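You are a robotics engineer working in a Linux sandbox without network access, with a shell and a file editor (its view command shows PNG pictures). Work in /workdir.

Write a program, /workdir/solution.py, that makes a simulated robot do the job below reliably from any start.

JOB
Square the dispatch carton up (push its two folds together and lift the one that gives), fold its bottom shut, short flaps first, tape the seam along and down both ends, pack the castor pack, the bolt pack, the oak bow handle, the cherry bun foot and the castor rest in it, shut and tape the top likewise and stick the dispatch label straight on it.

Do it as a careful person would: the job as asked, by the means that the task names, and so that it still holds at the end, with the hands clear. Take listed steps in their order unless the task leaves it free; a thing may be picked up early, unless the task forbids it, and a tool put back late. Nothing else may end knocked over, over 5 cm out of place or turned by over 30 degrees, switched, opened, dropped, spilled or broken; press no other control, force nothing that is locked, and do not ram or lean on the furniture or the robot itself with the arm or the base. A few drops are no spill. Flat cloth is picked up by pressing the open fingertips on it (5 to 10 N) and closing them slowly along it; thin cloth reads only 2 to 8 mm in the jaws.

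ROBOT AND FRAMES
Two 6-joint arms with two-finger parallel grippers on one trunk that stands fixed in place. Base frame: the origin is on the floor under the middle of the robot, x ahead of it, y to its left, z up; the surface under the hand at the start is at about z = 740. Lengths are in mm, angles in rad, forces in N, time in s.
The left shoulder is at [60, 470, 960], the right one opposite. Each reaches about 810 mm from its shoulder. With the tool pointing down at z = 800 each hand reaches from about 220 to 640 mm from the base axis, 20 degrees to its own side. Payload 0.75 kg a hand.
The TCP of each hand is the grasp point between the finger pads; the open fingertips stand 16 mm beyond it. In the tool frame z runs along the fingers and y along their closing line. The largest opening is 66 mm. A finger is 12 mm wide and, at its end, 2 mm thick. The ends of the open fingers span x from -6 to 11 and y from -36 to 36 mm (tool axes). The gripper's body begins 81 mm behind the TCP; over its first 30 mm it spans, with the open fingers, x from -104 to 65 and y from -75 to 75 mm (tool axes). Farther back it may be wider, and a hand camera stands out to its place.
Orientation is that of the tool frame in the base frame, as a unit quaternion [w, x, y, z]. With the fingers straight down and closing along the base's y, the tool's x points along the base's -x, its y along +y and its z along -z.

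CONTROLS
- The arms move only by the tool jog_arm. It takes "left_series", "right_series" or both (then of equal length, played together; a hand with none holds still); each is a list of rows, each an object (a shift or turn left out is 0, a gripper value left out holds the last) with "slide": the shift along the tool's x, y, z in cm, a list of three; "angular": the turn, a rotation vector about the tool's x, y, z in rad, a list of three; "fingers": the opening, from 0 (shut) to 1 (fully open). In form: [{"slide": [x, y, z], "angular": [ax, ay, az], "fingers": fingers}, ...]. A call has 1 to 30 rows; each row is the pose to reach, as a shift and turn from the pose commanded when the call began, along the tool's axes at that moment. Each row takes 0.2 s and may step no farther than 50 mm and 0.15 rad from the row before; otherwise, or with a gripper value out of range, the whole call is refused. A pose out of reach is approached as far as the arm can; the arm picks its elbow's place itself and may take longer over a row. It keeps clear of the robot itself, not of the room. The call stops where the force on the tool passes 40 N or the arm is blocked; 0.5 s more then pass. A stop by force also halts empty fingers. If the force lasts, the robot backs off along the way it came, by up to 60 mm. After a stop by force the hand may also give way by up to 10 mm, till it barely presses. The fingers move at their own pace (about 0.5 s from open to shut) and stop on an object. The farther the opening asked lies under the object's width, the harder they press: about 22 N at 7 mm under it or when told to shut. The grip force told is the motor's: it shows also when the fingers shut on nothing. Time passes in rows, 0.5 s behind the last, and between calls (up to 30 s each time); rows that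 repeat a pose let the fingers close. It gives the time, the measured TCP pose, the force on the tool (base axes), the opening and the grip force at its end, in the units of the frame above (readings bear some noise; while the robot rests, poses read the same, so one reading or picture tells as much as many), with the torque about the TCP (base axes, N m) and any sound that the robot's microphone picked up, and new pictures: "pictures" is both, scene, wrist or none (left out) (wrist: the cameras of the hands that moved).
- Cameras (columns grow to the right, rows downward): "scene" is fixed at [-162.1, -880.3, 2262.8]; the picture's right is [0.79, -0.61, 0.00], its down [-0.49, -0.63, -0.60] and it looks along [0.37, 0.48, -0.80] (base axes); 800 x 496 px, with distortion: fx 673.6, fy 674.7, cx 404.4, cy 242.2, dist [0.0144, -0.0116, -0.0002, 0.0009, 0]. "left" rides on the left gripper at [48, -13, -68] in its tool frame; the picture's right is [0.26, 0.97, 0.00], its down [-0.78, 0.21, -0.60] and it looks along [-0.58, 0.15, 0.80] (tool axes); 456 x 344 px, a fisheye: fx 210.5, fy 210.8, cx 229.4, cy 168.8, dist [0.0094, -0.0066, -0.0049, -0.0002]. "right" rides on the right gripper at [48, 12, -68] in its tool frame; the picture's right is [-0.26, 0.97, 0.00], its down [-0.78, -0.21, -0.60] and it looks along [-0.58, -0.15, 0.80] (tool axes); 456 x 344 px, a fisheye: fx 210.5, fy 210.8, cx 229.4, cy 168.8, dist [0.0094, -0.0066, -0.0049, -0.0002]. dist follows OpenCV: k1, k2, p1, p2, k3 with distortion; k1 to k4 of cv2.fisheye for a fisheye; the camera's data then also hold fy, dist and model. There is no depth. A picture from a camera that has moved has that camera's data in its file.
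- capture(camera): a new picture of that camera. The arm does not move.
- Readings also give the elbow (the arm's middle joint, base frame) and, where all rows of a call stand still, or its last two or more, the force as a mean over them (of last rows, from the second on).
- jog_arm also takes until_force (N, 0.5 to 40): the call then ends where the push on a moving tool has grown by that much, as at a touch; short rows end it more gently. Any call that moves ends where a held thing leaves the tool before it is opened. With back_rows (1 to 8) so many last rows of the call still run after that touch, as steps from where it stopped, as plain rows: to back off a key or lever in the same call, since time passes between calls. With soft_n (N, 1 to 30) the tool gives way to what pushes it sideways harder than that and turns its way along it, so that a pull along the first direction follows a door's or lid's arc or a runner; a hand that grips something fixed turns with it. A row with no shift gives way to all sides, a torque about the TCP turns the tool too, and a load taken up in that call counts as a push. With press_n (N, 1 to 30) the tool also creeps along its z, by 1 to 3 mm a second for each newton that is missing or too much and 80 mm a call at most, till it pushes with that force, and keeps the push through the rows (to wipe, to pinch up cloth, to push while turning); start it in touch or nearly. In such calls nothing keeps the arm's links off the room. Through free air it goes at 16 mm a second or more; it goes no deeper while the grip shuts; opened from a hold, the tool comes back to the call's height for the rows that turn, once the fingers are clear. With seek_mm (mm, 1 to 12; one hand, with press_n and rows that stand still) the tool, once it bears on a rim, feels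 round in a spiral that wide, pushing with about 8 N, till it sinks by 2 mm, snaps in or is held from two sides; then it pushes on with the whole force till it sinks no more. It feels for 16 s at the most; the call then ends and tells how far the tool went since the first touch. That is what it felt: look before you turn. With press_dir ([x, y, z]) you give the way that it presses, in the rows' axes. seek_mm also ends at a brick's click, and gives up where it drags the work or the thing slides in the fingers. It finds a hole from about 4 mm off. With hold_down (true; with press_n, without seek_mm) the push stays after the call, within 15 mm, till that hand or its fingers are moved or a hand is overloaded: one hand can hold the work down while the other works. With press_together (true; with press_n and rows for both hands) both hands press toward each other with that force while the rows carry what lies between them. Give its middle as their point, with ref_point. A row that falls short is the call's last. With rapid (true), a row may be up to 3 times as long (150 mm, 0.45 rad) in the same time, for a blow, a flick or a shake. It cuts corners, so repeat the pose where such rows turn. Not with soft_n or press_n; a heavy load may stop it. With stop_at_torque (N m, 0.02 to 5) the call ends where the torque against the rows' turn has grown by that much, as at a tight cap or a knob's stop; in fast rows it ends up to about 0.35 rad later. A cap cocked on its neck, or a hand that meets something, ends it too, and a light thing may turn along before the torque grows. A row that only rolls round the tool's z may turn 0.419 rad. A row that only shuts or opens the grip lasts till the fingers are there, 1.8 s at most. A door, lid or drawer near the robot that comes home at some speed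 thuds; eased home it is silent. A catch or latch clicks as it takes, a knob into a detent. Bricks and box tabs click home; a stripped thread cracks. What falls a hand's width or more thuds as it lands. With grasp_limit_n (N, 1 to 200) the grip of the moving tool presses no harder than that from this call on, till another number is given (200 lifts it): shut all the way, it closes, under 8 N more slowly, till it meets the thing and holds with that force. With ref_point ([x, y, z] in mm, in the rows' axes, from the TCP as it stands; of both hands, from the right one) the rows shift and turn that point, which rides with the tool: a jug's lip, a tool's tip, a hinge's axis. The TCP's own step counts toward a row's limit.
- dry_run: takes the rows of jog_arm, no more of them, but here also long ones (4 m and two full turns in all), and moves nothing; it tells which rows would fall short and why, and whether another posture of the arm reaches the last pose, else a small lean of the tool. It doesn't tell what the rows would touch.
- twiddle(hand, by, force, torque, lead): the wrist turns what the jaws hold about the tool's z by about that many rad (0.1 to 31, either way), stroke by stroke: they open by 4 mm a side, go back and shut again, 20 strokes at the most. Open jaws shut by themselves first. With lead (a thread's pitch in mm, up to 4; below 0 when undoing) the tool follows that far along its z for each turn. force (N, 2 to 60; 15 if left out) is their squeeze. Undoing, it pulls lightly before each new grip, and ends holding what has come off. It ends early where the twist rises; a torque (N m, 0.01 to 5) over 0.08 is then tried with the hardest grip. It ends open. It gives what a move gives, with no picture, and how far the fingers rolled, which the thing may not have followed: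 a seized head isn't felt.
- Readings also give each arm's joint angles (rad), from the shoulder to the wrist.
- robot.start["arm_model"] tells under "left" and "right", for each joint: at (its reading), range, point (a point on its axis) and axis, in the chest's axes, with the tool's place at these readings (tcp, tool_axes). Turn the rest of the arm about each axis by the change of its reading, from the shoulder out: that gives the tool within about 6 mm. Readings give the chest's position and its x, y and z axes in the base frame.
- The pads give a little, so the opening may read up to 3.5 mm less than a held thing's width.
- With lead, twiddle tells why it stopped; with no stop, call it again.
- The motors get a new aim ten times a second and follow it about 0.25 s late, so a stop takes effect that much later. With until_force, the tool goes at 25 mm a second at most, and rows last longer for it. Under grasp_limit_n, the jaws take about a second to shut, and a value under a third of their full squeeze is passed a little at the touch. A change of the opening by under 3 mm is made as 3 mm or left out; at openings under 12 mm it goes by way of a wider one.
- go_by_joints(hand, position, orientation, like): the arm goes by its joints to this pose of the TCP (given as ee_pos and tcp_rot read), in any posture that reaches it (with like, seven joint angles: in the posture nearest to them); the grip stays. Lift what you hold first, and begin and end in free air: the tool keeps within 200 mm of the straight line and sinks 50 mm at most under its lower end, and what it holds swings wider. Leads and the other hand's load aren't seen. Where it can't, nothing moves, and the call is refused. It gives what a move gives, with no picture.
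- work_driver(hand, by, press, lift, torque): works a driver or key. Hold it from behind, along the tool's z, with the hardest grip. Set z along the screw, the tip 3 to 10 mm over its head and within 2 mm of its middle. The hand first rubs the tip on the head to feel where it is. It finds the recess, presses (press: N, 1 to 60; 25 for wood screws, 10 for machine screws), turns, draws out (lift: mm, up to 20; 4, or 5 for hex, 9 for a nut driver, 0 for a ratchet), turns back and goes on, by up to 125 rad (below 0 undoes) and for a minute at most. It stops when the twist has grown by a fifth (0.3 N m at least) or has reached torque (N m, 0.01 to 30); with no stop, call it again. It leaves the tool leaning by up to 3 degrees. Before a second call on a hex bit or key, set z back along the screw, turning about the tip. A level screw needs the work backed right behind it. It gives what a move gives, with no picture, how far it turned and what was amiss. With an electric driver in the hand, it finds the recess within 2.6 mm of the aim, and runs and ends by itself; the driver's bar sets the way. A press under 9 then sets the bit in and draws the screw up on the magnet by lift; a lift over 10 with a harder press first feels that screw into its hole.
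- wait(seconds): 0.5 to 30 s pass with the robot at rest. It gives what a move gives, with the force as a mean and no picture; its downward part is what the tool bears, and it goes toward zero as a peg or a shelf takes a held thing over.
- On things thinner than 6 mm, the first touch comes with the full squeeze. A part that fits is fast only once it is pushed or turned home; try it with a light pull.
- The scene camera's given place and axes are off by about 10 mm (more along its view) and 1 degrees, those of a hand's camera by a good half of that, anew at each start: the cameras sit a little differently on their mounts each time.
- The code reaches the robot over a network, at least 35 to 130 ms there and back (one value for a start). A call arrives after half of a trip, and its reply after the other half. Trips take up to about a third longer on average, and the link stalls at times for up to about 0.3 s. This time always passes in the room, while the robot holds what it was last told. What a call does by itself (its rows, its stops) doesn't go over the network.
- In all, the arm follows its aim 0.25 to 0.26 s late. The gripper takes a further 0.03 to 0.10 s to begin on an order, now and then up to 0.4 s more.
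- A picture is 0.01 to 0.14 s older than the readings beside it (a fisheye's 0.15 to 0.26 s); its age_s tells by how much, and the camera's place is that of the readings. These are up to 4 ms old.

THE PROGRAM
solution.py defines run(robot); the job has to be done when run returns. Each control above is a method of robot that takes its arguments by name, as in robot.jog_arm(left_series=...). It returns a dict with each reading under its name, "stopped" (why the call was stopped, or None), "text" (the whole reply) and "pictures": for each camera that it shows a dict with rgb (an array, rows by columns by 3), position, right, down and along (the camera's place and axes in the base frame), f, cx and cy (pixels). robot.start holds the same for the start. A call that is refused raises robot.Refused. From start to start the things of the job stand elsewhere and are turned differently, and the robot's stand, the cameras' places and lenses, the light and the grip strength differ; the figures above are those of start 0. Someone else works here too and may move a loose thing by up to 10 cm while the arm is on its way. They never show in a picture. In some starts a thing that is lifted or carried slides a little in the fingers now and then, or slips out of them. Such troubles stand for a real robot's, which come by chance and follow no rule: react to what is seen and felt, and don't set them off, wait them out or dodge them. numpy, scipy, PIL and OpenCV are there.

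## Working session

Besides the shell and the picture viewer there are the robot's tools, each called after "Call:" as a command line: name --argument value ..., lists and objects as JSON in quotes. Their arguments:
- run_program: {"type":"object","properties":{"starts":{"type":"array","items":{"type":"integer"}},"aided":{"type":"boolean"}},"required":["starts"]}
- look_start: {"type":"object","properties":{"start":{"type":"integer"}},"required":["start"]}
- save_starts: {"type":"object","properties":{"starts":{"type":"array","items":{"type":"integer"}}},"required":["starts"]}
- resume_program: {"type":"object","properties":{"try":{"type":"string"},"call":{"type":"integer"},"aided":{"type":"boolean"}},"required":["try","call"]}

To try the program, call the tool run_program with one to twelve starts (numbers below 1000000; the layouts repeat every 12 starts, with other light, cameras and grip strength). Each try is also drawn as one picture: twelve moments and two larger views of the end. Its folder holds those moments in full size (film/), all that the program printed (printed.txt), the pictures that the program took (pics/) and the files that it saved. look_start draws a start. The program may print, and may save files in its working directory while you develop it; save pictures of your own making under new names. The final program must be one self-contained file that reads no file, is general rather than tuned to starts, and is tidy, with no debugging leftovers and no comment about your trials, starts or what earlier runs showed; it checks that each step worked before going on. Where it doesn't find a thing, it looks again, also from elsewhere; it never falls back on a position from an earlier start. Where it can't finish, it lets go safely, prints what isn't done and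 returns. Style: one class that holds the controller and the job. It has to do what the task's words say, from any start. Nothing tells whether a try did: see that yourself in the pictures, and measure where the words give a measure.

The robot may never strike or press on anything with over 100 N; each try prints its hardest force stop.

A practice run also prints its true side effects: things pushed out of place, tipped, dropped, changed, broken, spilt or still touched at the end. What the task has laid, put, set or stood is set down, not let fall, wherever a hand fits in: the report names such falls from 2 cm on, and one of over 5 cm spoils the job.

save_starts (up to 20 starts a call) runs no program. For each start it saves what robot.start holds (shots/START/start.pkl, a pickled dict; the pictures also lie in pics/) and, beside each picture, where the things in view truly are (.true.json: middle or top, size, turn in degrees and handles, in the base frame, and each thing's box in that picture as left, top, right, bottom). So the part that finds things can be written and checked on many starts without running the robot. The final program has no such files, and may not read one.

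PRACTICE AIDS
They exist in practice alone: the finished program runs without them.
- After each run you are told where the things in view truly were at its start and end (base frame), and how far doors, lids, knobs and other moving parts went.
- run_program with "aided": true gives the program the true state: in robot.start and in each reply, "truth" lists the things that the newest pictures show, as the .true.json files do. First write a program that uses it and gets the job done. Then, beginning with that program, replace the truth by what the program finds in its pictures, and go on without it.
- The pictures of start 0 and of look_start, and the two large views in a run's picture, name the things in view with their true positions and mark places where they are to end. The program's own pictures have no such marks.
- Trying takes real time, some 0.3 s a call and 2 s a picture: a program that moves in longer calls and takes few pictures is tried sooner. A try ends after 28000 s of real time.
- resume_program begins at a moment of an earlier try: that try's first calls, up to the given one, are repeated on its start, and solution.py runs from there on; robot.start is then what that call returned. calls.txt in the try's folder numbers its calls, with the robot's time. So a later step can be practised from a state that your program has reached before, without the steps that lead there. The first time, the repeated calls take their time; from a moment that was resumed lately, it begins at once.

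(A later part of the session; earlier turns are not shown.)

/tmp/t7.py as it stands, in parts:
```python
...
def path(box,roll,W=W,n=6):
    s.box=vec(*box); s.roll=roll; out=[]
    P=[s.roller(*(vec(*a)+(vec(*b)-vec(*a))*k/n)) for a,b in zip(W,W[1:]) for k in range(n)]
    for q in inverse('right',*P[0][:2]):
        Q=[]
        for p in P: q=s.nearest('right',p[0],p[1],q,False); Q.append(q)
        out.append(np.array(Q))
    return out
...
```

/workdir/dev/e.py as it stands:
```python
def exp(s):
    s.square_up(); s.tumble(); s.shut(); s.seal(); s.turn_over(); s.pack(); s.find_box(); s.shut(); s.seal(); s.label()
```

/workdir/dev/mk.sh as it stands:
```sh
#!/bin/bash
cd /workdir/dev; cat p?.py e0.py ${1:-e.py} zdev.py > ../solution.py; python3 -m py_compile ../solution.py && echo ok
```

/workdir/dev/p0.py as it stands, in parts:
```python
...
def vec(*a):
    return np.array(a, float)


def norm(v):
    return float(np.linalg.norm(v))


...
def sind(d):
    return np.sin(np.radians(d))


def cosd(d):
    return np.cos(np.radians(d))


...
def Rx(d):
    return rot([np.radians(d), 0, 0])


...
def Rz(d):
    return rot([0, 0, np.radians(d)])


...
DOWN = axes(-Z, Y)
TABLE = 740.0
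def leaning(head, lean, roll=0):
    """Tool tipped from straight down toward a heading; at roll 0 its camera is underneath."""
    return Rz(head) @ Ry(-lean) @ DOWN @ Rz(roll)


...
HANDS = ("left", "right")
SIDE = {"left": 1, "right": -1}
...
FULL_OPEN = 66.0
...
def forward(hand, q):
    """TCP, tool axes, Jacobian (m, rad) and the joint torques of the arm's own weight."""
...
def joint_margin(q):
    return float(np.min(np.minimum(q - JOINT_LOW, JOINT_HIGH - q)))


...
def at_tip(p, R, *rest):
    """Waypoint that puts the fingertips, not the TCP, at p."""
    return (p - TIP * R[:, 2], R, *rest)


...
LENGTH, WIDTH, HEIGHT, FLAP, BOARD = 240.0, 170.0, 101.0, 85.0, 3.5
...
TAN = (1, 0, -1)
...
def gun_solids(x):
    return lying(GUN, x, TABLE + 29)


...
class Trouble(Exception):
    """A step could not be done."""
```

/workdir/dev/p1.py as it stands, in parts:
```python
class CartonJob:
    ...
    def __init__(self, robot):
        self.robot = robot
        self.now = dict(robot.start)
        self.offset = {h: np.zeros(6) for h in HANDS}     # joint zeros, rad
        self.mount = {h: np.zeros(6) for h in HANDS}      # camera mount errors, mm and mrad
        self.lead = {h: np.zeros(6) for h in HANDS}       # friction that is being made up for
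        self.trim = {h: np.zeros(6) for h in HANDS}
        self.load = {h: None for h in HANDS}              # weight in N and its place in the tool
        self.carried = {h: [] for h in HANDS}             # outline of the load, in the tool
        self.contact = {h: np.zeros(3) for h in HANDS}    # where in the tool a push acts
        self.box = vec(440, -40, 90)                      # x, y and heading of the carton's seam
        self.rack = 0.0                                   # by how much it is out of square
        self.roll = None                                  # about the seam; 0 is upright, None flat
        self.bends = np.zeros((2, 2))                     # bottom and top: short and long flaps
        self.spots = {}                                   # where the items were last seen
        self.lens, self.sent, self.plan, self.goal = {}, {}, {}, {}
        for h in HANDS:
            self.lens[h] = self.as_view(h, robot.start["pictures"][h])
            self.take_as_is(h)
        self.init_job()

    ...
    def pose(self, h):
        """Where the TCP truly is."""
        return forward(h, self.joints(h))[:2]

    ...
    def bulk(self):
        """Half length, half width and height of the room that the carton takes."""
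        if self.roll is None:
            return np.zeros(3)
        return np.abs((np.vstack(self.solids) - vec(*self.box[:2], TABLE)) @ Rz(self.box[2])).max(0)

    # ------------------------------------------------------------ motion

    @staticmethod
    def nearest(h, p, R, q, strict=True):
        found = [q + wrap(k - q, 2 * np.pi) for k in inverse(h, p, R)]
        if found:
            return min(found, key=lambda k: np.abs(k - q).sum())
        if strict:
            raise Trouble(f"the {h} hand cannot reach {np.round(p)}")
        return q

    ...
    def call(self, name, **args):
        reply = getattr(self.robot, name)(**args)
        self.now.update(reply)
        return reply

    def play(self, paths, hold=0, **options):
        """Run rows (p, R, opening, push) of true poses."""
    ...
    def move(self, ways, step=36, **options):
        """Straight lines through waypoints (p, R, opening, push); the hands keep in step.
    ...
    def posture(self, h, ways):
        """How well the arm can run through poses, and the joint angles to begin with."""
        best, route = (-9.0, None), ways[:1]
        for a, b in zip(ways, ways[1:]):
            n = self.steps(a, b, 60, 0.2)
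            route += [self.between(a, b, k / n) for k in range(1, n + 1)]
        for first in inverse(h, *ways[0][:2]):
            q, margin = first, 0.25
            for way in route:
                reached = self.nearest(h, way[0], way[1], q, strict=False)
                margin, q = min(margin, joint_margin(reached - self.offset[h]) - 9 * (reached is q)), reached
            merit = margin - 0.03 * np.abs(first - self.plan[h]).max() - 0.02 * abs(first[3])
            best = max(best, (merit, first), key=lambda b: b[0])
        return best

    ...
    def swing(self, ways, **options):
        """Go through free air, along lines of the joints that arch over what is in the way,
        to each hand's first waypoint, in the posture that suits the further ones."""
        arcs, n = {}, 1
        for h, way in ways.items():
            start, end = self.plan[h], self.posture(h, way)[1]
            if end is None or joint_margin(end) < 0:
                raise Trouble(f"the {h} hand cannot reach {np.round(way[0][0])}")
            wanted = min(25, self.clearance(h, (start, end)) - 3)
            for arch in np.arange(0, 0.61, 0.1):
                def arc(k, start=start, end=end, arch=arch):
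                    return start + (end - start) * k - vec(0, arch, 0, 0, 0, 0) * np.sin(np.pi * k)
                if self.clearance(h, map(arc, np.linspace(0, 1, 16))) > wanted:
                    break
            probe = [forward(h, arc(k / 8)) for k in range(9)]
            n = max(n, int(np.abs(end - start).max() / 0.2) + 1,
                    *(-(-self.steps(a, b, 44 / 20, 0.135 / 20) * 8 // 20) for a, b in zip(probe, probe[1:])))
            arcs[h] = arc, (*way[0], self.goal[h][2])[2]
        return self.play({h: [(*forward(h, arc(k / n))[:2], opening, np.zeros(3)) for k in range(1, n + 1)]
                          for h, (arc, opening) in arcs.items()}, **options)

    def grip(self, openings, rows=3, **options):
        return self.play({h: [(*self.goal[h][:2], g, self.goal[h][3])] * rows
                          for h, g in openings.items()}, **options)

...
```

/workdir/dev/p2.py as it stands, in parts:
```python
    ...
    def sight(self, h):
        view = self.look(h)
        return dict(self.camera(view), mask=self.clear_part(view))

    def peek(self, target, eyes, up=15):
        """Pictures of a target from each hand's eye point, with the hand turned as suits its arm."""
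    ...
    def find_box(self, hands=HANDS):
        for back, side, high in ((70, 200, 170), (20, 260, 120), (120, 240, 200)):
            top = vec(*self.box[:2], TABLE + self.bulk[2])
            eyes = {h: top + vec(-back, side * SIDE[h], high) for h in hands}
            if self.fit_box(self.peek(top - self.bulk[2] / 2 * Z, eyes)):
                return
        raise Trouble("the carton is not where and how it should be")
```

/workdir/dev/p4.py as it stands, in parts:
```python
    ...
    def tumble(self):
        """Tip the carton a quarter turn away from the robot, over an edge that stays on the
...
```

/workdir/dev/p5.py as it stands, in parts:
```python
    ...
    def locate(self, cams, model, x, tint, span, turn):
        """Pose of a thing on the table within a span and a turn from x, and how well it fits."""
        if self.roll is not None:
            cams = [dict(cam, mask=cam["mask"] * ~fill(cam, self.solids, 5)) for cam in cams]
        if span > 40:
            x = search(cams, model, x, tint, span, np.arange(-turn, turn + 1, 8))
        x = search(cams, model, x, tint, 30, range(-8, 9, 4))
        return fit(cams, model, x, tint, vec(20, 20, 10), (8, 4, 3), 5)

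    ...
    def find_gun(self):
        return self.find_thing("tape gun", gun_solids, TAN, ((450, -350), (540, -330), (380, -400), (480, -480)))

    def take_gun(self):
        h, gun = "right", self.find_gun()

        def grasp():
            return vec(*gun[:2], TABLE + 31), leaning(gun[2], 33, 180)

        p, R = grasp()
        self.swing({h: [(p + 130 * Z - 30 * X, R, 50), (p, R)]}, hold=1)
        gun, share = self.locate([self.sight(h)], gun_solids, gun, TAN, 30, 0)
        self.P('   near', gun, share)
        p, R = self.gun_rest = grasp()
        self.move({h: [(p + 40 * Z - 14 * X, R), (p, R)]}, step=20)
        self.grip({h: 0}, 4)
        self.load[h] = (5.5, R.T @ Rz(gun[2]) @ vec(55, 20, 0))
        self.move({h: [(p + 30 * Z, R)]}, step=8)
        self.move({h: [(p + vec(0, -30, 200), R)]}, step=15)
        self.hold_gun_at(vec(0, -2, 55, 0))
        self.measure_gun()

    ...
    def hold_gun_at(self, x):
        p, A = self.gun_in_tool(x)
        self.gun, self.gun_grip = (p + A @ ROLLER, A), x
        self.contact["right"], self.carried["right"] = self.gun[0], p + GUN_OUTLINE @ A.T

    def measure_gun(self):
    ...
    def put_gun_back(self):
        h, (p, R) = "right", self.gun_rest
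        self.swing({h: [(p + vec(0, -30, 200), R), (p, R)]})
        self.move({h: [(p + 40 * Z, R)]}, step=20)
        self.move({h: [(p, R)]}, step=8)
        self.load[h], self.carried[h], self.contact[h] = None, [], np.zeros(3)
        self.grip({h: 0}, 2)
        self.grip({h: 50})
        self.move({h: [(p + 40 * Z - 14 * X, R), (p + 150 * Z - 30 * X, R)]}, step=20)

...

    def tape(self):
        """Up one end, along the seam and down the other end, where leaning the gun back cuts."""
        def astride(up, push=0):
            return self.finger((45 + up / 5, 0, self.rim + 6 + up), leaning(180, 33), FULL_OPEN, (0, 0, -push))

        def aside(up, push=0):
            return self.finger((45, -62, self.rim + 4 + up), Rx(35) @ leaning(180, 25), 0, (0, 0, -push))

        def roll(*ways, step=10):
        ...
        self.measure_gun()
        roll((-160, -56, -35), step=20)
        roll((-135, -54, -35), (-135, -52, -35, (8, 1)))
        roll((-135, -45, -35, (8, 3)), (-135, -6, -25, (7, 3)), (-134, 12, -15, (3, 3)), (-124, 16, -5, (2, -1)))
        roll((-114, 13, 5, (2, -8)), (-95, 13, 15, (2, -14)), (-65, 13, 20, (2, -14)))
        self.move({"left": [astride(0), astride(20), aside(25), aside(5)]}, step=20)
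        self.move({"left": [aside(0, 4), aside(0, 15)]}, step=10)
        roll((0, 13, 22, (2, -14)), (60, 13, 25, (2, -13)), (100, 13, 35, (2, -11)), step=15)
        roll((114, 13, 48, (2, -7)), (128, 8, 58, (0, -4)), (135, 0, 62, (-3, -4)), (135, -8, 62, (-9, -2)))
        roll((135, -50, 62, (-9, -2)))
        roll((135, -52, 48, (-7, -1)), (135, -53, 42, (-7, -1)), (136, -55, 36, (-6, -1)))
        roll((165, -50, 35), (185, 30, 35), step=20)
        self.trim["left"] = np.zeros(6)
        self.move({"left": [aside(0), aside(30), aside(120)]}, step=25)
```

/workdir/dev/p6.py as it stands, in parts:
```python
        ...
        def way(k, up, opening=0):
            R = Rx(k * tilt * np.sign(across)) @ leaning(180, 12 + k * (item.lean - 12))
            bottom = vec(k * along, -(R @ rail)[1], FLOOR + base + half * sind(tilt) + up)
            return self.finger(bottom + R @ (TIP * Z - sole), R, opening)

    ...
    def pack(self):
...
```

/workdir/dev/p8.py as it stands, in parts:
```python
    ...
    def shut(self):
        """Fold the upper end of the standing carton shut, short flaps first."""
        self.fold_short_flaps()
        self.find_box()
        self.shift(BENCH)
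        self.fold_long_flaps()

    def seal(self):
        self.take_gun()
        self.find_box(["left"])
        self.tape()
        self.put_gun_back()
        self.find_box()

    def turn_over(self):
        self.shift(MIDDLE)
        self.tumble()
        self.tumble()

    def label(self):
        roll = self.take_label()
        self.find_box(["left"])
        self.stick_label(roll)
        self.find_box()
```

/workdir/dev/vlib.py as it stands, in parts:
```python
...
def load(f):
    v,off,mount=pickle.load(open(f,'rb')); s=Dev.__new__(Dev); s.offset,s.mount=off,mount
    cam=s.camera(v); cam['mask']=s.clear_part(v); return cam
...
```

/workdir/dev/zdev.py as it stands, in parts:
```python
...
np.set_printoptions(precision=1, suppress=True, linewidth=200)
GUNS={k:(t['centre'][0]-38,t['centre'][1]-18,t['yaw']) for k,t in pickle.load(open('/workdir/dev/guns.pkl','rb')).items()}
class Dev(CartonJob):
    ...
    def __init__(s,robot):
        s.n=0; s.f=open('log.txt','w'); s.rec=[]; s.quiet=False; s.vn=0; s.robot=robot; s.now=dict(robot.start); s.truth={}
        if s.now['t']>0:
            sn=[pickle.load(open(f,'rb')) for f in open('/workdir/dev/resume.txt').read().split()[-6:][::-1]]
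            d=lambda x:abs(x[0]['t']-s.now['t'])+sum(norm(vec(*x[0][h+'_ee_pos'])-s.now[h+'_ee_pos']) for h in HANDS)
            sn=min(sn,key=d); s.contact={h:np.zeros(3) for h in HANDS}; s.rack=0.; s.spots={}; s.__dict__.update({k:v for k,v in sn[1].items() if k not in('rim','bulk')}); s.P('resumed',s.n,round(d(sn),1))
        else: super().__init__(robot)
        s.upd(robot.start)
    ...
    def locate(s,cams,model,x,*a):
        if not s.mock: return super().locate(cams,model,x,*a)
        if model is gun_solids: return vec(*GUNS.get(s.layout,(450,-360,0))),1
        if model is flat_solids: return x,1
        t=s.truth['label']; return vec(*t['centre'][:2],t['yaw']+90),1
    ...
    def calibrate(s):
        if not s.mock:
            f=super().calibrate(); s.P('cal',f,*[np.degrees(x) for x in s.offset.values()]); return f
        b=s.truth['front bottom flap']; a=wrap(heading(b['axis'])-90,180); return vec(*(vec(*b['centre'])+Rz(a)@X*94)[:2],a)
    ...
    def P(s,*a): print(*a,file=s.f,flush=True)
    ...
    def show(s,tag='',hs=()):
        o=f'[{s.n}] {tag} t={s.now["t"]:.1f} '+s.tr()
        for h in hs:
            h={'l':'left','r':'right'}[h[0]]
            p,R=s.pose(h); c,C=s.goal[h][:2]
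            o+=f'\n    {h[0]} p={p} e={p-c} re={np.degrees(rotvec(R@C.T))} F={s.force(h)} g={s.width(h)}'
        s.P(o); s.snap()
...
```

```bash
cd /workdir && cat > dev/ed.py <<'E'
def sub(f,a,b):
    f='/workdir/dev/'+f+'.py'; t=open(f).read(); assert t.count(a)==1,(f,a,t.count(a)); open(f,'w').write(t.replace(a,b))
def cut(f,a,z,b):
    f='/workdir/dev/'+f+'.py'; t=open(f).read(); i=t.index(a); j=t.index(z,i) if z else len(t); open(f,'w').write(t[:i]+b+t[j:])
E
cat > dev/p3.py <<'E'

    # ------------------------------------------------------------ squaring up

    def at_fold(self, y, z, lean, push=(0, 0), opening=0):
        """The right-hand fingertip on the line along which the flat carton is pushed."""
        C = Rz(self.flat[2])
        tip = vec(-25, y + opening / 2 * cosd(lean), z + opening / 2 * sind(lean))
        return at_tip(vec(*self.flat[:2], TABLE) + C @ tip, C @ Rx(lean) @ DOWN, opening, C @ vec(0, *push))

    def on_line(self, h):
        return (Rz(-self.flat[2]) @ (self.tip(h) - vec(*self.flat[:2], TABLE)))[1:]

    def look_for_flat(self, angles):
        for back, high in ((110, 1100), (60, 1060), (150, 1140)):
            middle = vec(*self.flat[:2], TABLE) - 60 * Rz(self.flat[2]) @ Y
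            eyes = {h: vec(middle[0] - back, middle[1] + 190 * SIDE[h], high) for h in HANDS}
            cams = self.peek(middle, eyes)
            flat, share = max((self.locate(cams, flat_solids, np.r_[self.flat[:3], angle], TAN, 120, 24)
                               for angle in angles), key=lambda found: found[1])
            self.P('   flat', flat, share)
            if share > 0.65:
                self.flat = flat
                return
        raise Trouble("the carton was not found")

    def make_room(self):
        """Rake the flat carton's right end nearer where the tape roll is in the right hand's way."""
        h, roll = "right", gun_solids(self.find_gun())[0].mean(0)
        for _ in range(3):
            C, origin = Rz(self.flat[2]), vec(*self.flat[:2], TABLE)
            x, y, _ = C.T @ (roll - origin)
            self.P('   roll', x, y)
            if np.hypot(x + 25, min(0, y + 365)) > 66:
                return
            R = leaning(self.flat[2] + 10, 22)
            ways = [at_tip(origin + C @ vec(along, -245, up), R, 0, (0, 0, -push)) for along, up, push in (
                (160, 110, 0), (160, 20, 0), (160, 2, 0), (155, 2, 2), (x + 78, 2, 2), (x + 88, 8, 0), (x + 88, 110, 0))]
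            self.swing({h: ways})
            self.move({h: ways[1:]}, step=15)
            self.look_for_flat([2])

    def brace(self):
        """Set the left fingertip down behind the left fold, after easing aside what lies there."""
        at, high = self.at_fold, 100 + WIDTH * sind(self.flat[3])
        for _ in range(3):
            self.swing({"left": [at(135, 100, -8), at(128, 0, -30)], "right": [at(-303, high, 20)]}, hold=1)
            flat, share = self.locate([self.sight(h) for h in HANDS], flat_solids, self.flat, TAN, 30, 0)
            self.P('   hover', flat - self.flat, share)
            if share > 0.3 and norm(flat[:2] - self.flat[:2]) < 14:
                break
            self.look_for_flat([self.flat[3]])
        if self.flat[3] < 8:
            self.move({"left": [at(112, 50, 12), at(112, 16, 12), at(138, 14, 12), at(142, 6, 12), at(172, 6, 12)],
                       "right": [at(-301, 20, 20)]}, step=20)
        self.move({"left": [at(134, 8, -14)]}, step=20)
        self.move({"left": [at(130, 4, -20), at(128, 2, -30), at(128, 0, -30, (0, -4))]}, step=8)
        if self.on_line("left")[1] > 6:
            raise Trouble("the left fingertip did not come down on the table")

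    def break_folds(self, force, height):
        """Push the two folds together and lift the right one."""
        at = self.at_fold
        self.move({"right": [at(-300, 4, 20), at(-300, 2, 20), at(-300, 0, 20, (0, -4))]}, step=8)
        stop, low = self.on_line("left"), self.on_line("right")[1] + height
        self.P('   table', self.on_line("left"), self.on_line("right"))
        self.move({"left": [at(*stop, -30, (0, -0.7 * force))], "right": [at(-300, low, 20)]}, step=10)
        fold = stop[0] - 413
        self.move({"left": [at(*stop, -30, (-0.8 * force, -0.7 * force))],
                   "right": [at(fold, low, 20), at(fold, low, 20, (force, 0)),
                             at(fold + 2, 25, 16, (force, 1)), at(fold + 5, 45, 2, (force, 1))]}, step=8)
        self.show('lift'); self.P('   ', self.on_line("left"), self.on_line("right"))
        if self.on_line("left")[0] - self.on_line("right")[0] < 390 or self.on_line("right")[1] < 30:
            raise Trouble("the folds did not give")
        self.flat[:2] += Rz(self.flat[2])[:2, 1] * (self.on_line("left")[0] - 123)

        def raised(angle, push, lean):
            return at(-125 - WIDTH * cosd(angle), 7 + WIDTH * sind(angle), lean, (push, 0))

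        self.move({"left": [at(123, stop[1], -30, (-8, -9))],
                   "right": [raised(25, 11, 15), raised(40, 9, 25)]}, step=15)
        self.show('40'); self.P('   ', self.on_line("left"), self.on_line("right"))
        if not 360 < self.on_line("left")[0] - self.on_line("right")[0] < 388:
            raise Trouble("the fold did not come up")
        self.move({"left": [at(123, stop[1], -30, (-6, -8))], "right": [raised(55, 3, 30)]}, step=15)
        self.move({"left": [at(123, stop[1], -30, (-2, -4))],
                   "right": [raised(40, 2, 25), raised(20, 0, 15), at(-305, 70, 12), at(-305, 100, 12)]}, step=20)
        self.flat[3] = 15

    def bend_folds(self):
        """Hook the raised fold and take it over the top and well past square, for it springs back."""
        at, lean, first = self.at_fold, 12, self.flat[3] - 3
        low = self.on_line("left")[1]

        def hook(angle, push=(0, 0), slid=0, up=0, back=0):
            angle = max(angle, first)
            tipped = np.interp(angle, [110, 160], [lean, 0])
            hang = FULL_OPEN * sind(tipped)
            y = -LENGTH / 2 - WIDTH * cosd(angle) - BOARD * min(1, 1 / np.tan(np.radians(angle / 2)))
            y += hang * (np.tan(np.radians(tipped)) - np.tan(np.radians(max(0, angle - 90))))
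            return at(y + slid - back, 7 + WIDTH * sind(angle) - hang + up, tipped, push, FULL_OPEN)

        shift = max(range(0, -171, -10), key=lambda slid: -abs(self.flat[1] + slid + 70) / 1000 + min(
            self.posture("left", [at(123 + slid, 0, -42)])[0], self.posture("right", [hook(133, slid=slid)])[0]))
        self.move({"right": [hook(0, up=60, back=15), hook(0, back=15), hook(0)]}, step=20)
        self.move({"left": [at(123, low, -30, (-6, -6))],
                   "right": [hook(13, (8, 0)), hook(20, (8, 0)), hook(40, (7, 0)), hook(55, (6, -1))]}, step=15)
        self.show('hook55')
        self.move({"left": [at(123, low + 4, -30, (-4, 0))], "right": [hook(58, (4, -3))]}, step=8)
        slides = [(62, 0.4 * shift), (70, 0.8 * shift), (80, 0.95 * shift), (90, shift)]
        self.move({"left": [at(123 + slid, low + 4, -30 if angle < 75 else -42, (-4, 0)) for angle, slid in slides],
                   "right": [hook(angle, (4, -3), slid) for angle, slid in slides]}, step=15)
        self.move({"right": [hook(90, (2, -8), shift)]}, step=15)
        self.show('90')
        self.move({"left": [at(150 + shift, 30, -42), at(210 + shift, 100, -42), at(200, 150, -30)]})
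        self.move({"right": [hook(angle, (0, -5), shift) for angle in np.linspace(90, 133, 6)]}, step=20)
        self.show('133')
        self.call("wait", seconds=15)
        self.move({"right": [hook(angle, (0, -2), shift) for angle in (125, 115, 105, 97)]
                   + [hook(95, slid=shift, up=40, back=15), hook(95, slid=shift - 60, up=70)]}, step=25)
        self.flat[:2] += Rz(self.flat[2])[:2, 1] * shift

    def square_up(self):
        self.flat = np.r_[self.calibrate(), 2]
        self.make_room()
        for force, height in ((20, 8), (23, 6), (23, 10), (21, 7), (23, 8)):
            try:
                self.brace()
                if self.flat[3] < 8:
                    self.break_folds(force, height)
                self.bend_folds()
                self.box, self.roll = self.flat[:3] + (0, 0, 90), 90
                self.find_box()
                if abs(self.rack) < 12:
                    return
            except Trouble as trouble:
                self.P('  !!', trouble)
                self.draw_back()
            self.roll = None
            self.look_for_flat((2, 16, 45, 75))
        raise Trouble("the carton did not stay square")
E
python3 - <<'E'
import sys; sys.path.insert(0,'/workdir/dev')
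from ed import *
sub('p1','''        self.now.update(reply)
        return reply
''','''        self.now.update(reply)
        self.heard += (reply.get("heard") or "").split(", ")
        return reply
''')
sub('p1','''        self.lens, self.sent''','''        self.heard = []                                   # the sounds so far
        self.lens, self.sent''')
sub('p1','''    def grip(self''','''    def draw_back(self):
        """Raise both hands out of whatever they are at."""
        for h in HANDS:
            self.trim[h] = np.zeros(6)
        for _ in range(3):
            paths = {}
            for h in HANDS:
                q = self.plan[h]
                paths[h] = [(*forward(h, q)[:2], self.goal[h][2], np.zeros(3))] * 2
                while paths[h][-1][0][2] < 1090 and len(paths[h]) < 30:
                    p, R, *rest = paths[h][-1]
                    up = self.nearest(h, p + 20 * Z, R, q, strict=False)
                    straight = joint_margin(up) > 0.05 and 0 < np.abs(up - q).max() < 0.2
                    q = up if straight else q - vec(0, 0.05, 0, 0, 0, 0)
                    paths[h].append((*forward(h, q)[:2], *rest))
            try:
                return self.play(paths)
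            except Trouble:
                pass

    def insist(self, step, *args, tries=3):
        """Do a step; where it goes wrong, draw back and begin it anew."""
        for left in reversed(range(tries)):
            try:
                return step(*args)
            except Trouble as trouble:
                self.P('  !!', step.__name__, trouble)
                self.draw_back()
                if not left:
                    raise
                self.find_box()

    def grip(self''')
sub('p5','vec(20, 20, 10), (8, 4, 3), 5)','vec(20, 20, 10, 10)[:len(x)], (8, 4, 3), 5)')
# gun lift
sub('p5','''            return vec(*gun[:2], TABLE + 31), leaning(gun[2], 33, 180)
''','''            p = vec(*gun[:2], TABLE + 31)
            above = vec(p[0], min(p[1], -365), p[2] + 200)
            turn = max((0, -4, 4, -8, 8), key=lambda turn: -abs(turn) / 100 + min(0, self.posture(
                h, [(point, leaning(gun[2] + turn, 33, 180)) for point in (p, above)])[0] + 0.12))
            return p, leaning(gun[2] + turn, 33, 180), above
''')
E
grep -n "posture" dev/p1.py | head
```

```text
178:    def posture(self, h, ways):
193:    def clearance(self, h, postures):
196:        points = np.vstack([p + shape @ R.T for p, R, _, _ in (forward(h, q) for q in postures)])
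201:        to each hand's first waypoint, in the posture that suits the further ones."""
204:            start, end = self.plan[h], self.posture(h, way)[1]
258:        q = self.posture(h, [(p, R)])[1]
```

```bash
cd /workdir && python3 - <<'E'
import sys; sys.path.insert(0,'/workdir/dev')
from ed import *
sub('p1','''"""How well the arm can run through poses, and the joint angles to begin with."""
        best, route = (-9.0, None), ways[:1]''','''"""How well the arm can run through poses, the joint angles to begin with, and how far
        the joints then stay from their limits."""
        best, route = (-10.0, None, -9.0), ways[:1]''')
sub('p1','''            merit = margin - 0.03 * np.abs(first - self.plan[h]).max() - 0.02 * abs(first[3])
            best = max(best, (merit, first), key=lambda b: b[0])''','''            merit = margin - 0.3 * (margin < 0) - 0.03 * np.abs(first - self.plan[h]).max() - 0.02 * abs(first[3])
            best = max(best, (merit, first, margin), key=lambda b: b[0])''')
sub('p1','''            if end is None or joint_margin(end) < 0:''','''            if end is None or joint_margin(end - self.offset[h]) < -0.03:''')
cut('p5','    def take_gun(self):','    @staticmethod','''    def gun_grasp(self, gun):
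        """The pose that holds the gun's handle where it lies, and the one well above it."""
        p = vec(*gun[:2], TABLE + 31)
        above = vec(p[0], min(p[1], -365), p[2] + 200)
        options = [[(point, leaning(gun[2] + turn, 33, 180)) for point in (p, above)] for turn in (0, -4, 4, -8, 8)]
        return max(options, key=lambda ways: min(0.03, self.posture("right", ways)[2]))

    def take_gun(self):
        h, gun = "right", self.find_gun()
        (p, R), above = self.gun_grasp(gun)
        self.swing({h: [(p + 130 * Z - 30 * X, R, 50), (p, R), above]}, hold=1)
        gun, share = self.locate([self.sight(h)], gun_solids, gun, TAN, 30, 0)
        self.P('   near', gun, share)
        (p, R), above = self.gun_rest = self.gun_grasp(gun)
        self.move({h: [(p + 40 * Z - 14 * X, R), (p, R)]}, step=20)
        self.grip({h: 0}, 4)
        self.load[h] = (5.5, R.T @ Rz(gun[2]) @ vec(55, 20, 0))
        self.move({h: [(p + 30 * Z, R)]}, step=8)
        self.move({h: [above]}, step=15)
        self.hold_gun_at(vec(0, -2, 55, 0))
        self.measure_gun()

''')
sub('p5','''        h, (p, R) = "right", self.gun_rest
        self.swing({h: [(p + vec(0, -30, 200), R), (p, R)]})''','''        h, ((p, R), above) = "right", self.gun_rest
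        self.swing({h: [above, (p, R)]})''')
sub('p5','''    def tape(self):''','''    def roller_at(self):
        """Where the roller is: along the seam, across it and over it."""
        p, R = self.pose("right")
        return Rz(-self.box[2]) @ (p + R @ self.gun[0] - vec(*self.box[:2], TABLE + self.rim))

    def tape(self):''')
sub('p5','''        roll((114, 13, 48, (2, -7)), (128, 8, 58, (0, -4)), (135, 0, 62, (-3, -4)), (135, -8, 62, (-9, -2)))
        roll((135, -50, 62, (-9, -2)))''','''        top = self.roller_at()[2]
        roll((114, 13, 48, (2, -7)), (126, 12, 56, (2, -5)), (135, 4, 62, (1, -4)), (136, -8, 62, (-1, -3)))
        for lead in (8, 16, 24, 32):
            if self.roller_at()[2] > top - 14:
                roll((136 + lead, -10, 62, (-1, -3)))
        roll((135, -12, 62, (-9, -2)), (135, -50, 62, (-9, -2)))''')
sub('zdev',"s.rack=0.; s.spots={};","s.rack=0.; s.spots={}; s.heard=[];")
sub('zdev','''        if model is flat_solids: return x,1''','''        if model is flat_solids: return x,1''')
open('/workdir/dev/e.py','w').write('''def exp(s):
    s.square_up(); s.tumble(); s.shut(); s.seal(); s.turn_over(); s.pack(); s.find_box(); s.shut(); s.seal(); s.label()
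''')
E
sh dev/mk.sh; dev/mall
```

```text
ok
0 real 8 s, sim 616 s
1 real 8 s, sim 648 s
2 real 8 s, sim 604 s
3 real 8 s, sim 617 s
4 real 8 s, sim 610 s
5 real 8 s, sim 622 s
6 real 8 s, sim 619 s
7 real 8 s, sim 608 s
8 real 8 s, sim 645 s
9 real 8 s, sim 628 s
10 real 8 s, sim 610 s
11 real 8 s, sim 613 s
```

Call:
run_program --starts '[13,15,17,19]' --aided true

```text
start 13: the program ran to its end; ended at 474 s after 226 calls; force stops 0; side effects: none; picture: runs/072_start13/film.png
truly, at the start (base frame, mm): dispatch carton middle [424.0, 24.0, 742.0], turned -74.0 degrees; castor pack middle [605.0, 327.0, 757.0], turned 137.0 degrees; dispatch carton inside top [381.0, 11.0, 828.0], turned -74.0 degrees; bolt pack middle [493.0, 248.0, 755.0], turned 21.0 degrees; oak bow handle middle [442.0, 413.0, 755.0], turned 50.0 degrees; cherry bun foot middle [310.0, 375.0, 759.0], turned -11.0 degrees; castor rest middle [387.0, 275.0, 749.0], turned 28.0 degrees; dispatch label middle [418.0, -533.0, 815.0], turned -76.0 degrees; dispatch carton front bottom flap middle [334.0, -3.0, 742.0], turned to 0.0 degrees (shut 90.0, open 0.0); dispatch carton left bottom flap middle [328.0, 32.0, 749.0], turned to 0.0 degrees (shut 90.0, open 0.0); dispatch carton back bottom flap middle [382.0, -166.0, 752.0], turned to 0.0 degrees (shut 90.0, open 0.0); dispatch carton left wall middle [414.0, 58.0, 749.0], turned to 2.0 degrees (shut 90.0, open 0.0); dispatch carton back wall middle [472.0, -139.0, 752.0], turned to 178.0 degrees (shut 90.0, open 0.0); dispatch carton left top flap middle [500.0, 83.0, 749.0], turned to 0.0 degrees (shut 90.0, open 0.0); dispatch carton front top flap middle [514.0, 50.0, 742.0], turned to 0.0 degrees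 (shut 90.0, open 0.0); dispatch carton back top flap middle [562.0, -112.0, 752.0], turned to 0.0 degrees (shut 90.0, open 0.0)
truly, at the end (base frame, mm): dispatch carton middle [483.0, -16.0, 792.0], turned -91.0 degrees; castor pack middle [458.0, -12.0, 764.0], turned 89.0 degrees; dispatch carton inside top [396.0, -16.0, 748.0], turned -91.0 degrees; bolt pack middle [400.0, -21.0, 761.0], turned -91.0 degrees; oak bow handle middle [349.0, -16.0, 755.0], turned 95.0 degrees; cherry bun foot middle [401.0, -12.0, 794.0], turned 39.0 degrees; castor rest middle [387.0, 275.0, 749.0], turned 28.0 degrees; dispatch label middle [418.0, -533.0, 815.0], turned -76.0 degrees; dispatch carton left wall middle [397.0, 107.0, 792.0], turned to 90.8 degrees (shut 90.0, open 0.0); dispatch carton left top flap middle [397.0, 107.0, 882.0], turned to -0.0 degrees (shut 90.0, open 0.0); dispatch carton right top flap middle [395.0, -136.0, 882.0], turned to -0.1 degrees (shut 90.0, open 0.0); dispatch carton back top flap middle [310.0, -12.0, 886.0], turned to 1.1 degrees (shut 90.0, open 0.0); dispatch carton left bottom flap middle [396.0, 64.0, 746.0], turned to 89.9 degrees (shut 90.0, open 0.0); dispatch carton front top flap middle [482.0, -16.0, 886.0], turned to 0.3 degrees (shut 90.0, open 0.0); dispatch carton right wall middle [395.0, -136.0, 792.0], turned to 90.8 degrees (shut 90.0, open 0.0); dispatch carton back wall middle [309.0, -12.0, 792.0], turned to 89.2 degrees (shut 90.0, open 0.0)
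truly, parts that move: dispatch carton front bottom flap turns from 90 (shut) to 0 (open) degrees: 0 at the start, -0.1 to 90.3 on the way, 90.1 at the end; dispatch carton left bottom flap turns from 90 (shut) to 0 (open) degrees: 0 at the start, 0 to 148.3 on the way, 89.9 at the end; dispatch carton back bottom flap turns from 90 (shut) to 0 (open) degrees: 0 at the start, 0 to 90.3 on the way, 90.1 at the end; dispatch carton left wall turns from 90 (shut) to 0 (open) degrees: 2 at the start, 2 to 134.9 on the way, 90.8 at the end; dispatch carton back wall turns from 90 (shut) to 0 (open) degrees: 178 at the start, 45.1 to 178 on the way, 89.2 at the end; dispatch carton left top flap turns from 90 (shut) to 0 (open) degrees: 0 at the start, 0 to 0 on the way, -0 at the end; dispatch carton front top flap turns from 90 (shut) to 0 (open) degrees: 0 at the start, 0 to 5 on the way, 0.3 at the end; dispatch carton back top flap turns from 90 (shut) to 0 (open) degrees: 0 at the start, 0 to 7.7 on the way, 1.1 at the end

start 15: the program ran to its end; ended at 462 s after 223 calls; force stops 0; side effects: none; picture: runs/072_start15/film.png
truly, at the start (base frame, mm): dispatch carton middle [491.0, 16.0, 742.0], turned -111.0 degrees; castor pack middle [647.0, 286.0, 757.0], turned -155.0 degrees; dispatch carton inside top [449.0, 32.0, 828.0], turned -111.0 degrees; bolt pack middle [469.0, 291.0, 755.0], turned 47.0 degrees; oak bow handle middle [533.0, 409.0, 755.0], turned 169.0 degrees; cherry bun foot middle [372.0, 220.0, 759.0], turned -95.0 degrees; castor rest middle [377.0, 318.0, 749.0], turned 26.0 degrees; dispatch label middle [580.0, -527.0, 815.0], turned -94.0 degrees; dispatch carton back bottom flap middle [342.0, -108.0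, 752.0], turned to 0.0 degrees (shut 90.0, open 0.0); dispatch carton back wall middle [429.0, -142.0, 752.0], turned to 178.0 degrees (shut 90.0, open 0.0); dispatch carton front bottom flap middle [403.0, 50.0, 742.0], turned to 0.0 degrees (shut 90.0, open 0.0); dispatch carton left bottom flap middle [420.0, 81.0, 749.0], turned to 0.0 degrees (shut 90.0, open 0.0); dispatch carton back top flap middle [517.0, -176.0, 752.0], turned to 0.0 degrees (shut 90.0, open 0.0); dispatch carton left wall middle [503.0, 49.0, 749.0], turned to 2.0 degrees (shut 90.0, open 0.0); dispatch carton front top flap middle [578.0, -18.0, 742.0], turned to 0.0 degrees (shut 90.0, open 0.0); dispatch carton left top flap middle [587.0, 16.0, 749.0], turned to 0.0 degrees (shut 90.0, open 0.0)
truly, at the end (base frame, mm): dispatch carton middle [483.0, -11.0, 792.0], turned -89.0 degrees; castor pack middle [458.0, 0.0, 763.0], turned 91.0 degrees; dispatch carton inside top [396.0, -13.0, 748.0], turned -89.0 degrees; bolt pack middle [396.0, -21.0, 761.0], turned 91.0 degrees; oak bow handle middle [338.0, -11.0, 762.0], turned 91.0 degrees; cherry bun foot middle [395.0, -13.0, 794.0], turned -64.0 degrees; castor rest middle [377.0, 318.0, 749.0], turned 26.0 degrees; dispatch label middle [580.0, -527.0, 815.0], turned -94.0 degrees; dispatch carton right top flap middle [399.0, -134.0, 882.0], turned to -0.0 degrees (shut 90.0, open 0.0); dispatch carton left wall middle [393.0, 109.0, 792.0], turned to 90.1 degrees (shut 90.0, open 0.0); dispatch carton left top flap middle [393.0, 109.0, 882.0], turned to -0.0 degrees (shut 90.0, open 0.0); dispatch carton back top flap middle [310.0, -14.0, 886.0], turned to 1.1 degrees (shut 90.0, open 0.0); dispatch carton left bottom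 flap middle [394.0, 66.0, 746.0], turned to 89.8 degrees (shut 90.0, open 0.0); dispatch carton front top flap middle [483.0, -11.0, 886.0], turned to -0.1 degrees (shut 90.0, open 0.0); dispatch carton right wall middle [399.0, -134.0, 792.0], turned to 90.1 degrees (shut 90.0, open 0.0); dispatch carton back wall middle [309.0, -14.0, 792.0], turned to 89.9 degrees (shut 90.0, open 0.0)
truly, parts that move: dispatch carton back bottom flap turns from 90 (shut) to 0 (open) degrees: 0 at the start, -1.5 to 90.4 on the way, 90.1 at the end; dispatch carton back wall turns from 90 (shut) to 0 (open) degrees: 178 at the start, 45 to 178 on the way, 89.9 at the end; dispatch carton front bottom flap turns from 90 (shut) to 0 (open) degrees: 0 at the start, -1.4 to 90.4 on the way, 90.1 at the end; dispatch carton left bottom flap turns from 90 (shut) to 0 (open) degrees: 0 at the start, 0 to 148.2 on the way, 89.8 at the end; dispatch carton back top flap turns from 90 (shut) to 0 (open) degrees: 0 at the start, 0 to 5.5 on the way, 1.1 at the end; dispatch carton left wall turns from 90 (shut) to 0 (open) degrees: 2 at the start, 2 to 135 on the way, 90.1 at the end; dispatch carton front top flap turns from 90 (shut) to 0 (open) degrees: 0 at the start, -0.1 to 4.9 on the way, -0.1 at the end; dispatch carton left top flap turns from 90 (shut) to 0 (open) degrees: 0 at the start, 0 to 0 on the way, -0 at the end

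start 17: the program ran to its end; ended at 471 s after 229 calls; force stops 0; side effects: none; picture: runs/072_start17/film.png
truly, at the start (base frame, mm): dispatch carton middle [445.0, 53.0, 742.0], turned -92.0 degrees; castor pack middle [416.0, 231.0, 757.0], turned 28.0 degrees; dispatch carton inside top [401.0, 55.0, 828.0], turned -92.0 degrees; bolt pack middle [571.0, 263.0, 755.0], turned 15.0 degrees; oak bow handle middle [515.0, 415.0, 755.0], turned -36.0 degrees; cherry bun foot middle [645.0, 377.0, 759.0], turned -87.0 degrees; castor rest middle [375.0, 312.0, 749.0], turned -89.0 degrees; dispatch label middle [630.0, -521.0, 815.0], turned -92.0 degrees; dispatch carton back bottom flap middle [344.0, -113.0, 752.0], turned to 0.0 degrees (shut 90.0, open 0.0); dispatch carton front bottom flap middle [352.0, 57.0, 742.0], turned to 0.0 degrees (shut 90.0, open 0.0); dispatch carton left bottom flap middle [357.0, 92.0, 749.0], turned to 0.0 degrees (shut 90.0, open 0.0); dispatch carton back wall middle [438.0, -117.0, 752.0], turned to 178.0 degrees (shut 90.0, open 0.0); dispatch carton left wall middle [447.0, 88.0, 749.0], turned to 2.0 degrees (shut 90.0, open 0.0); dispatch carton left top flap middle [537.0, 84.0, 749.0], turned to 0.0 degrees (shut 90.0, open 0.0); dispatch carton back top flap middle [532.0, -121.0, 752.0], turned to 0.0 degrees (shut 90.0, open 0.0); dispatch carton front top flap middle [539.0, 49.0, 742.0], turned to 0.0 degrees (shut 90.0, open 0.0)
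truly, at the end (base frame, mm): dispatch carton middle [481.0, -12.0, 792.0], turned -88.0 degrees; castor pack middle [457.0, -12.0, 764.0], turned 92.0 degrees; dispatch carton inside top [394.0, -14.0, 748.0], turned -88.0 degrees; bolt pack middle [398.0, -20.0, 761.0], turned -90.0 degrees; oak bow handle middle [338.0, -12.0, 762.0], turned -89.0 degrees; cherry bun foot middle [396.0, -8.0, 794.0], turned -156.0 degrees; castor rest middle [375.0, 312.0, 749.0], turned -89.0 degrees; dispatch label middle [630.0, -521.0, 815.0], turned -92.0 degrees; dispatch carton right top flap middle [398.0, -133.0, 882.0], turned to -0.0 degrees (shut 90.0, open 0.0); dispatch carton left top flap middle [391.0, 111.0, 882.0], turned to 0.0 degrees (shut 90.0, open 0.0); dispatch carton back top flap middle [308.0, -10.0, 886.0], turned to 1.2 degrees (shut 90.0, open 0.0); dispatch carton front top flap middle [480.0, -12.0, 886.0], turned to 0.9 degrees (shut 90.0, open 0.0); dispatch carton left wall middle [391.0, 111.0, 792.0], turned to 92.1 degrees (shut 90.0, open 0.0); dispatch carton right wall middle [397.0, -133.0, 792.0], turned to 92.1 degrees (shut 90.0, open 0.0); dispatch carton back wall middle [307.0, -10.0, 792.0], turned to 87.9 degrees (shut 90.0, open 0.0); dispatch carton left bottom flap middle [390.0, 68.0, 746.0], turned to 89.8 degrees (shut 90.0, open 0.0)
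truly, parts that move: dispatch carton back bottom flap turns from 90 (shut) to 0 (open) degrees: 0 at the start, -1.5 to 90.3 on the way, 90.1 at the end; dispatch carton front bottom flap turns from 90 (shut) to 0 (open) degrees: 0 at the start, -1.5 to 90.3 on the way, 90.1 at the end; dispatch carton left bottom flap turns from 90 (shut) to 0 (open) degrees: 0 at the start, 0 to 148 on the way, 89.8 at the end; dispatch carton back wall turns from 90 (shut) to 0 (open) degrees: 178 at the start, 45 to 178 on the way, 87.9 at the end; dispatch carton left wall turns from 90 (shut) to 0 (open) degrees: 2 at the start, 2 to 135 on the way, 92.1 at the end; dispatch carton left top flap turns from 90 (shut) to 0 (open) degrees: 0 at the start, 0 to 0 on the way, 0 at the end; dispatch carton back top flap turns from 90 (shut) to 0 (open) degrees: 0 at the start, -0.3 to 4.1 on the way, 1.2 at the end; dispatch carton front top flap turns from 90 (shut) to 0 (open) degrees: 0 at the start, 0 to 5.9 on the way, 0.9 at the end

start 19: the program ran to its end; ended at 444 s after 215 calls; force stops 0; side effects: spares foot is still touched; picture: runs/072_start19/film.png
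truly, at the start (base frame, mm): dispatch carton middle [386.0, 65.0, 742.0], turned -89.0 degrees; castor pack middle [464.0, 357.0, 757.0], turned 163.0 degrees; dispatch carton inside top [342.0, 64.0, 828.0], turned -89.0 degrees; bolt pack middle [363.0, 249.0, 755.0], turned 115.0 degrees; oak bow handle middle [298.0, 413.0, 755.0], turned -171.0 degrees; cherry bun foot middle [489.0, 244.0, 759.0], turned -170.0 degrees; castor rest middle [571.0, 243.0, 749.0], turned 67.0 degrees; dispatch label middle [606.0, -394.0, 815.0], turned -95.0 degrees; dispatch carton front bottom flap middle [292.0, 63.0, 742.0], turned to 0.0 degrees (shut 90.0, open 0.0); dispatch carton left bottom flap middle [296.0, 98.0, 749.0], turned to 0.0 degrees (shut 90.0, open 0.0); dispatch carton back bottom flap middle [295.0, -107.0, 752.0], turned to 0.0 degrees (shut 90.0, open 0.0); dispatch carton left wall middle [386.0, 100.0, 749.0], turned to 2.0 degrees (shut 90.0, open 0.0); dispatch carton back wall middle [389.0, -105.0, 752.0], turned to 178.0 degrees (shut 90.0, open 0.0); dispatch carton front top flap middle [480.0, 66.0, 742.0], turned to 0.0 degrees (shut 90.0, open 0.0); dispatch carton left top flap middle [476.0, 101.0, 749.0], turned to 0.0 degrees (shut 90.0, open 0.0); dispatch carton back top flap middle [482.0, -104.0, 752.0], turned to 0.0 degrees (shut 90.0, open 0.0)
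truly, at the end (base frame, mm): dispatch carton middle [496.0, -9.0, 792.0], turned -88.0 degrees; castor pack middle [471.0, -7.0, 764.0], turned 92.0 degrees; dispatch carton inside top [409.0, -12.0, 748.0], turned -88.0 degrees; bolt pack middle [404.0, -19.0, 761.0], turned 91.0 degrees; oak bow handle middle [347.0, -11.0, 762.0], turned 89.0 degrees; cherry bun foot middle [483.0, 246.0, 976.0], turned -170.0 degrees; castor rest middle [571.0, 243.0, 749.0], turned 67.0 degrees; dispatch label middle [606.0, -394.0, 815.0], turned -95.0 degrees; dispatch carton right top flap middle [413.0, -137.0, 882.0], turned to -0.1 degrees (shut 90.0, open 0.0); dispatch carton left top flap middle [405.0, 107.0, 882.0], turned to -0.0 degrees (shut 90.0, open 0.0); dispatch carton back top flap middle [323.0, -20.0, 886.0], turned to 0.6 degrees (shut 90.0, open 0.0); dispatch carton left wall middle [405.0, 107.0, 792.0], turned to 87.9 degrees (shut 90.0, open 0.0); dispatch carton front top flap middle [496.0, -9.0, 886.0], turned to -0.2 degrees (shut 90.0, open 0.0); dispatch carton right wall middle [412.0, -137.0, 792.0], turned to 87.9 degrees (shut 90.0, open 0.0); dispatch carton back wall middle [322.0, -20.0, 792.0], turned to 92.1 degrees (shut 90.0, open 0.0); dispatch carton left bottom flap middle [408.0, 64.0, 746.0], turned to 89.8 degrees (shut 90.0, open 0.0)
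truly, parts that move: dispatch carton front bottom flap turns from 90 (shut) to 0 (open) degrees: 0 at the start, 0 to 90.3 on the way, 90.1 at the end; dispatch carton left bottom flap turns from 90 (shut) to 0 (open) degrees: 0 at the start, 0 to 148.4 on the way, 89.8 at the end; dispatch carton back bottom flap turns from 90 (shut) to 0 (open) degrees: 0 at the start, 0 to 90.3 on the way, 90 at the end; dispatch carton left wall turns from 90 (shut) to 0 (open) degrees: 2 at the start, 2 to 135 on the way, 87.9 at the end; dispatch carton back wall turns from 90 (shut) to 0 (open) degrees: 178 at the start, 45 to 178 on the way, 92.1 at the end; dispatch carton front top flap turns from 90 (shut) to 0 (open) degrees: 0 at the start, -0.2 to 1.9 on the way, -0.2 at the end; dispatch carton left top flap turns from 90 (shut) to 0 (open) degrees: 0 at the start, 0 to 0 on the way, -0 at the end; dispatch carton back top flap turns from 90 (shut) to 0 (open) degrees: 0 at the start, 0 to 7.4 on the way, 0.6 at the end
```

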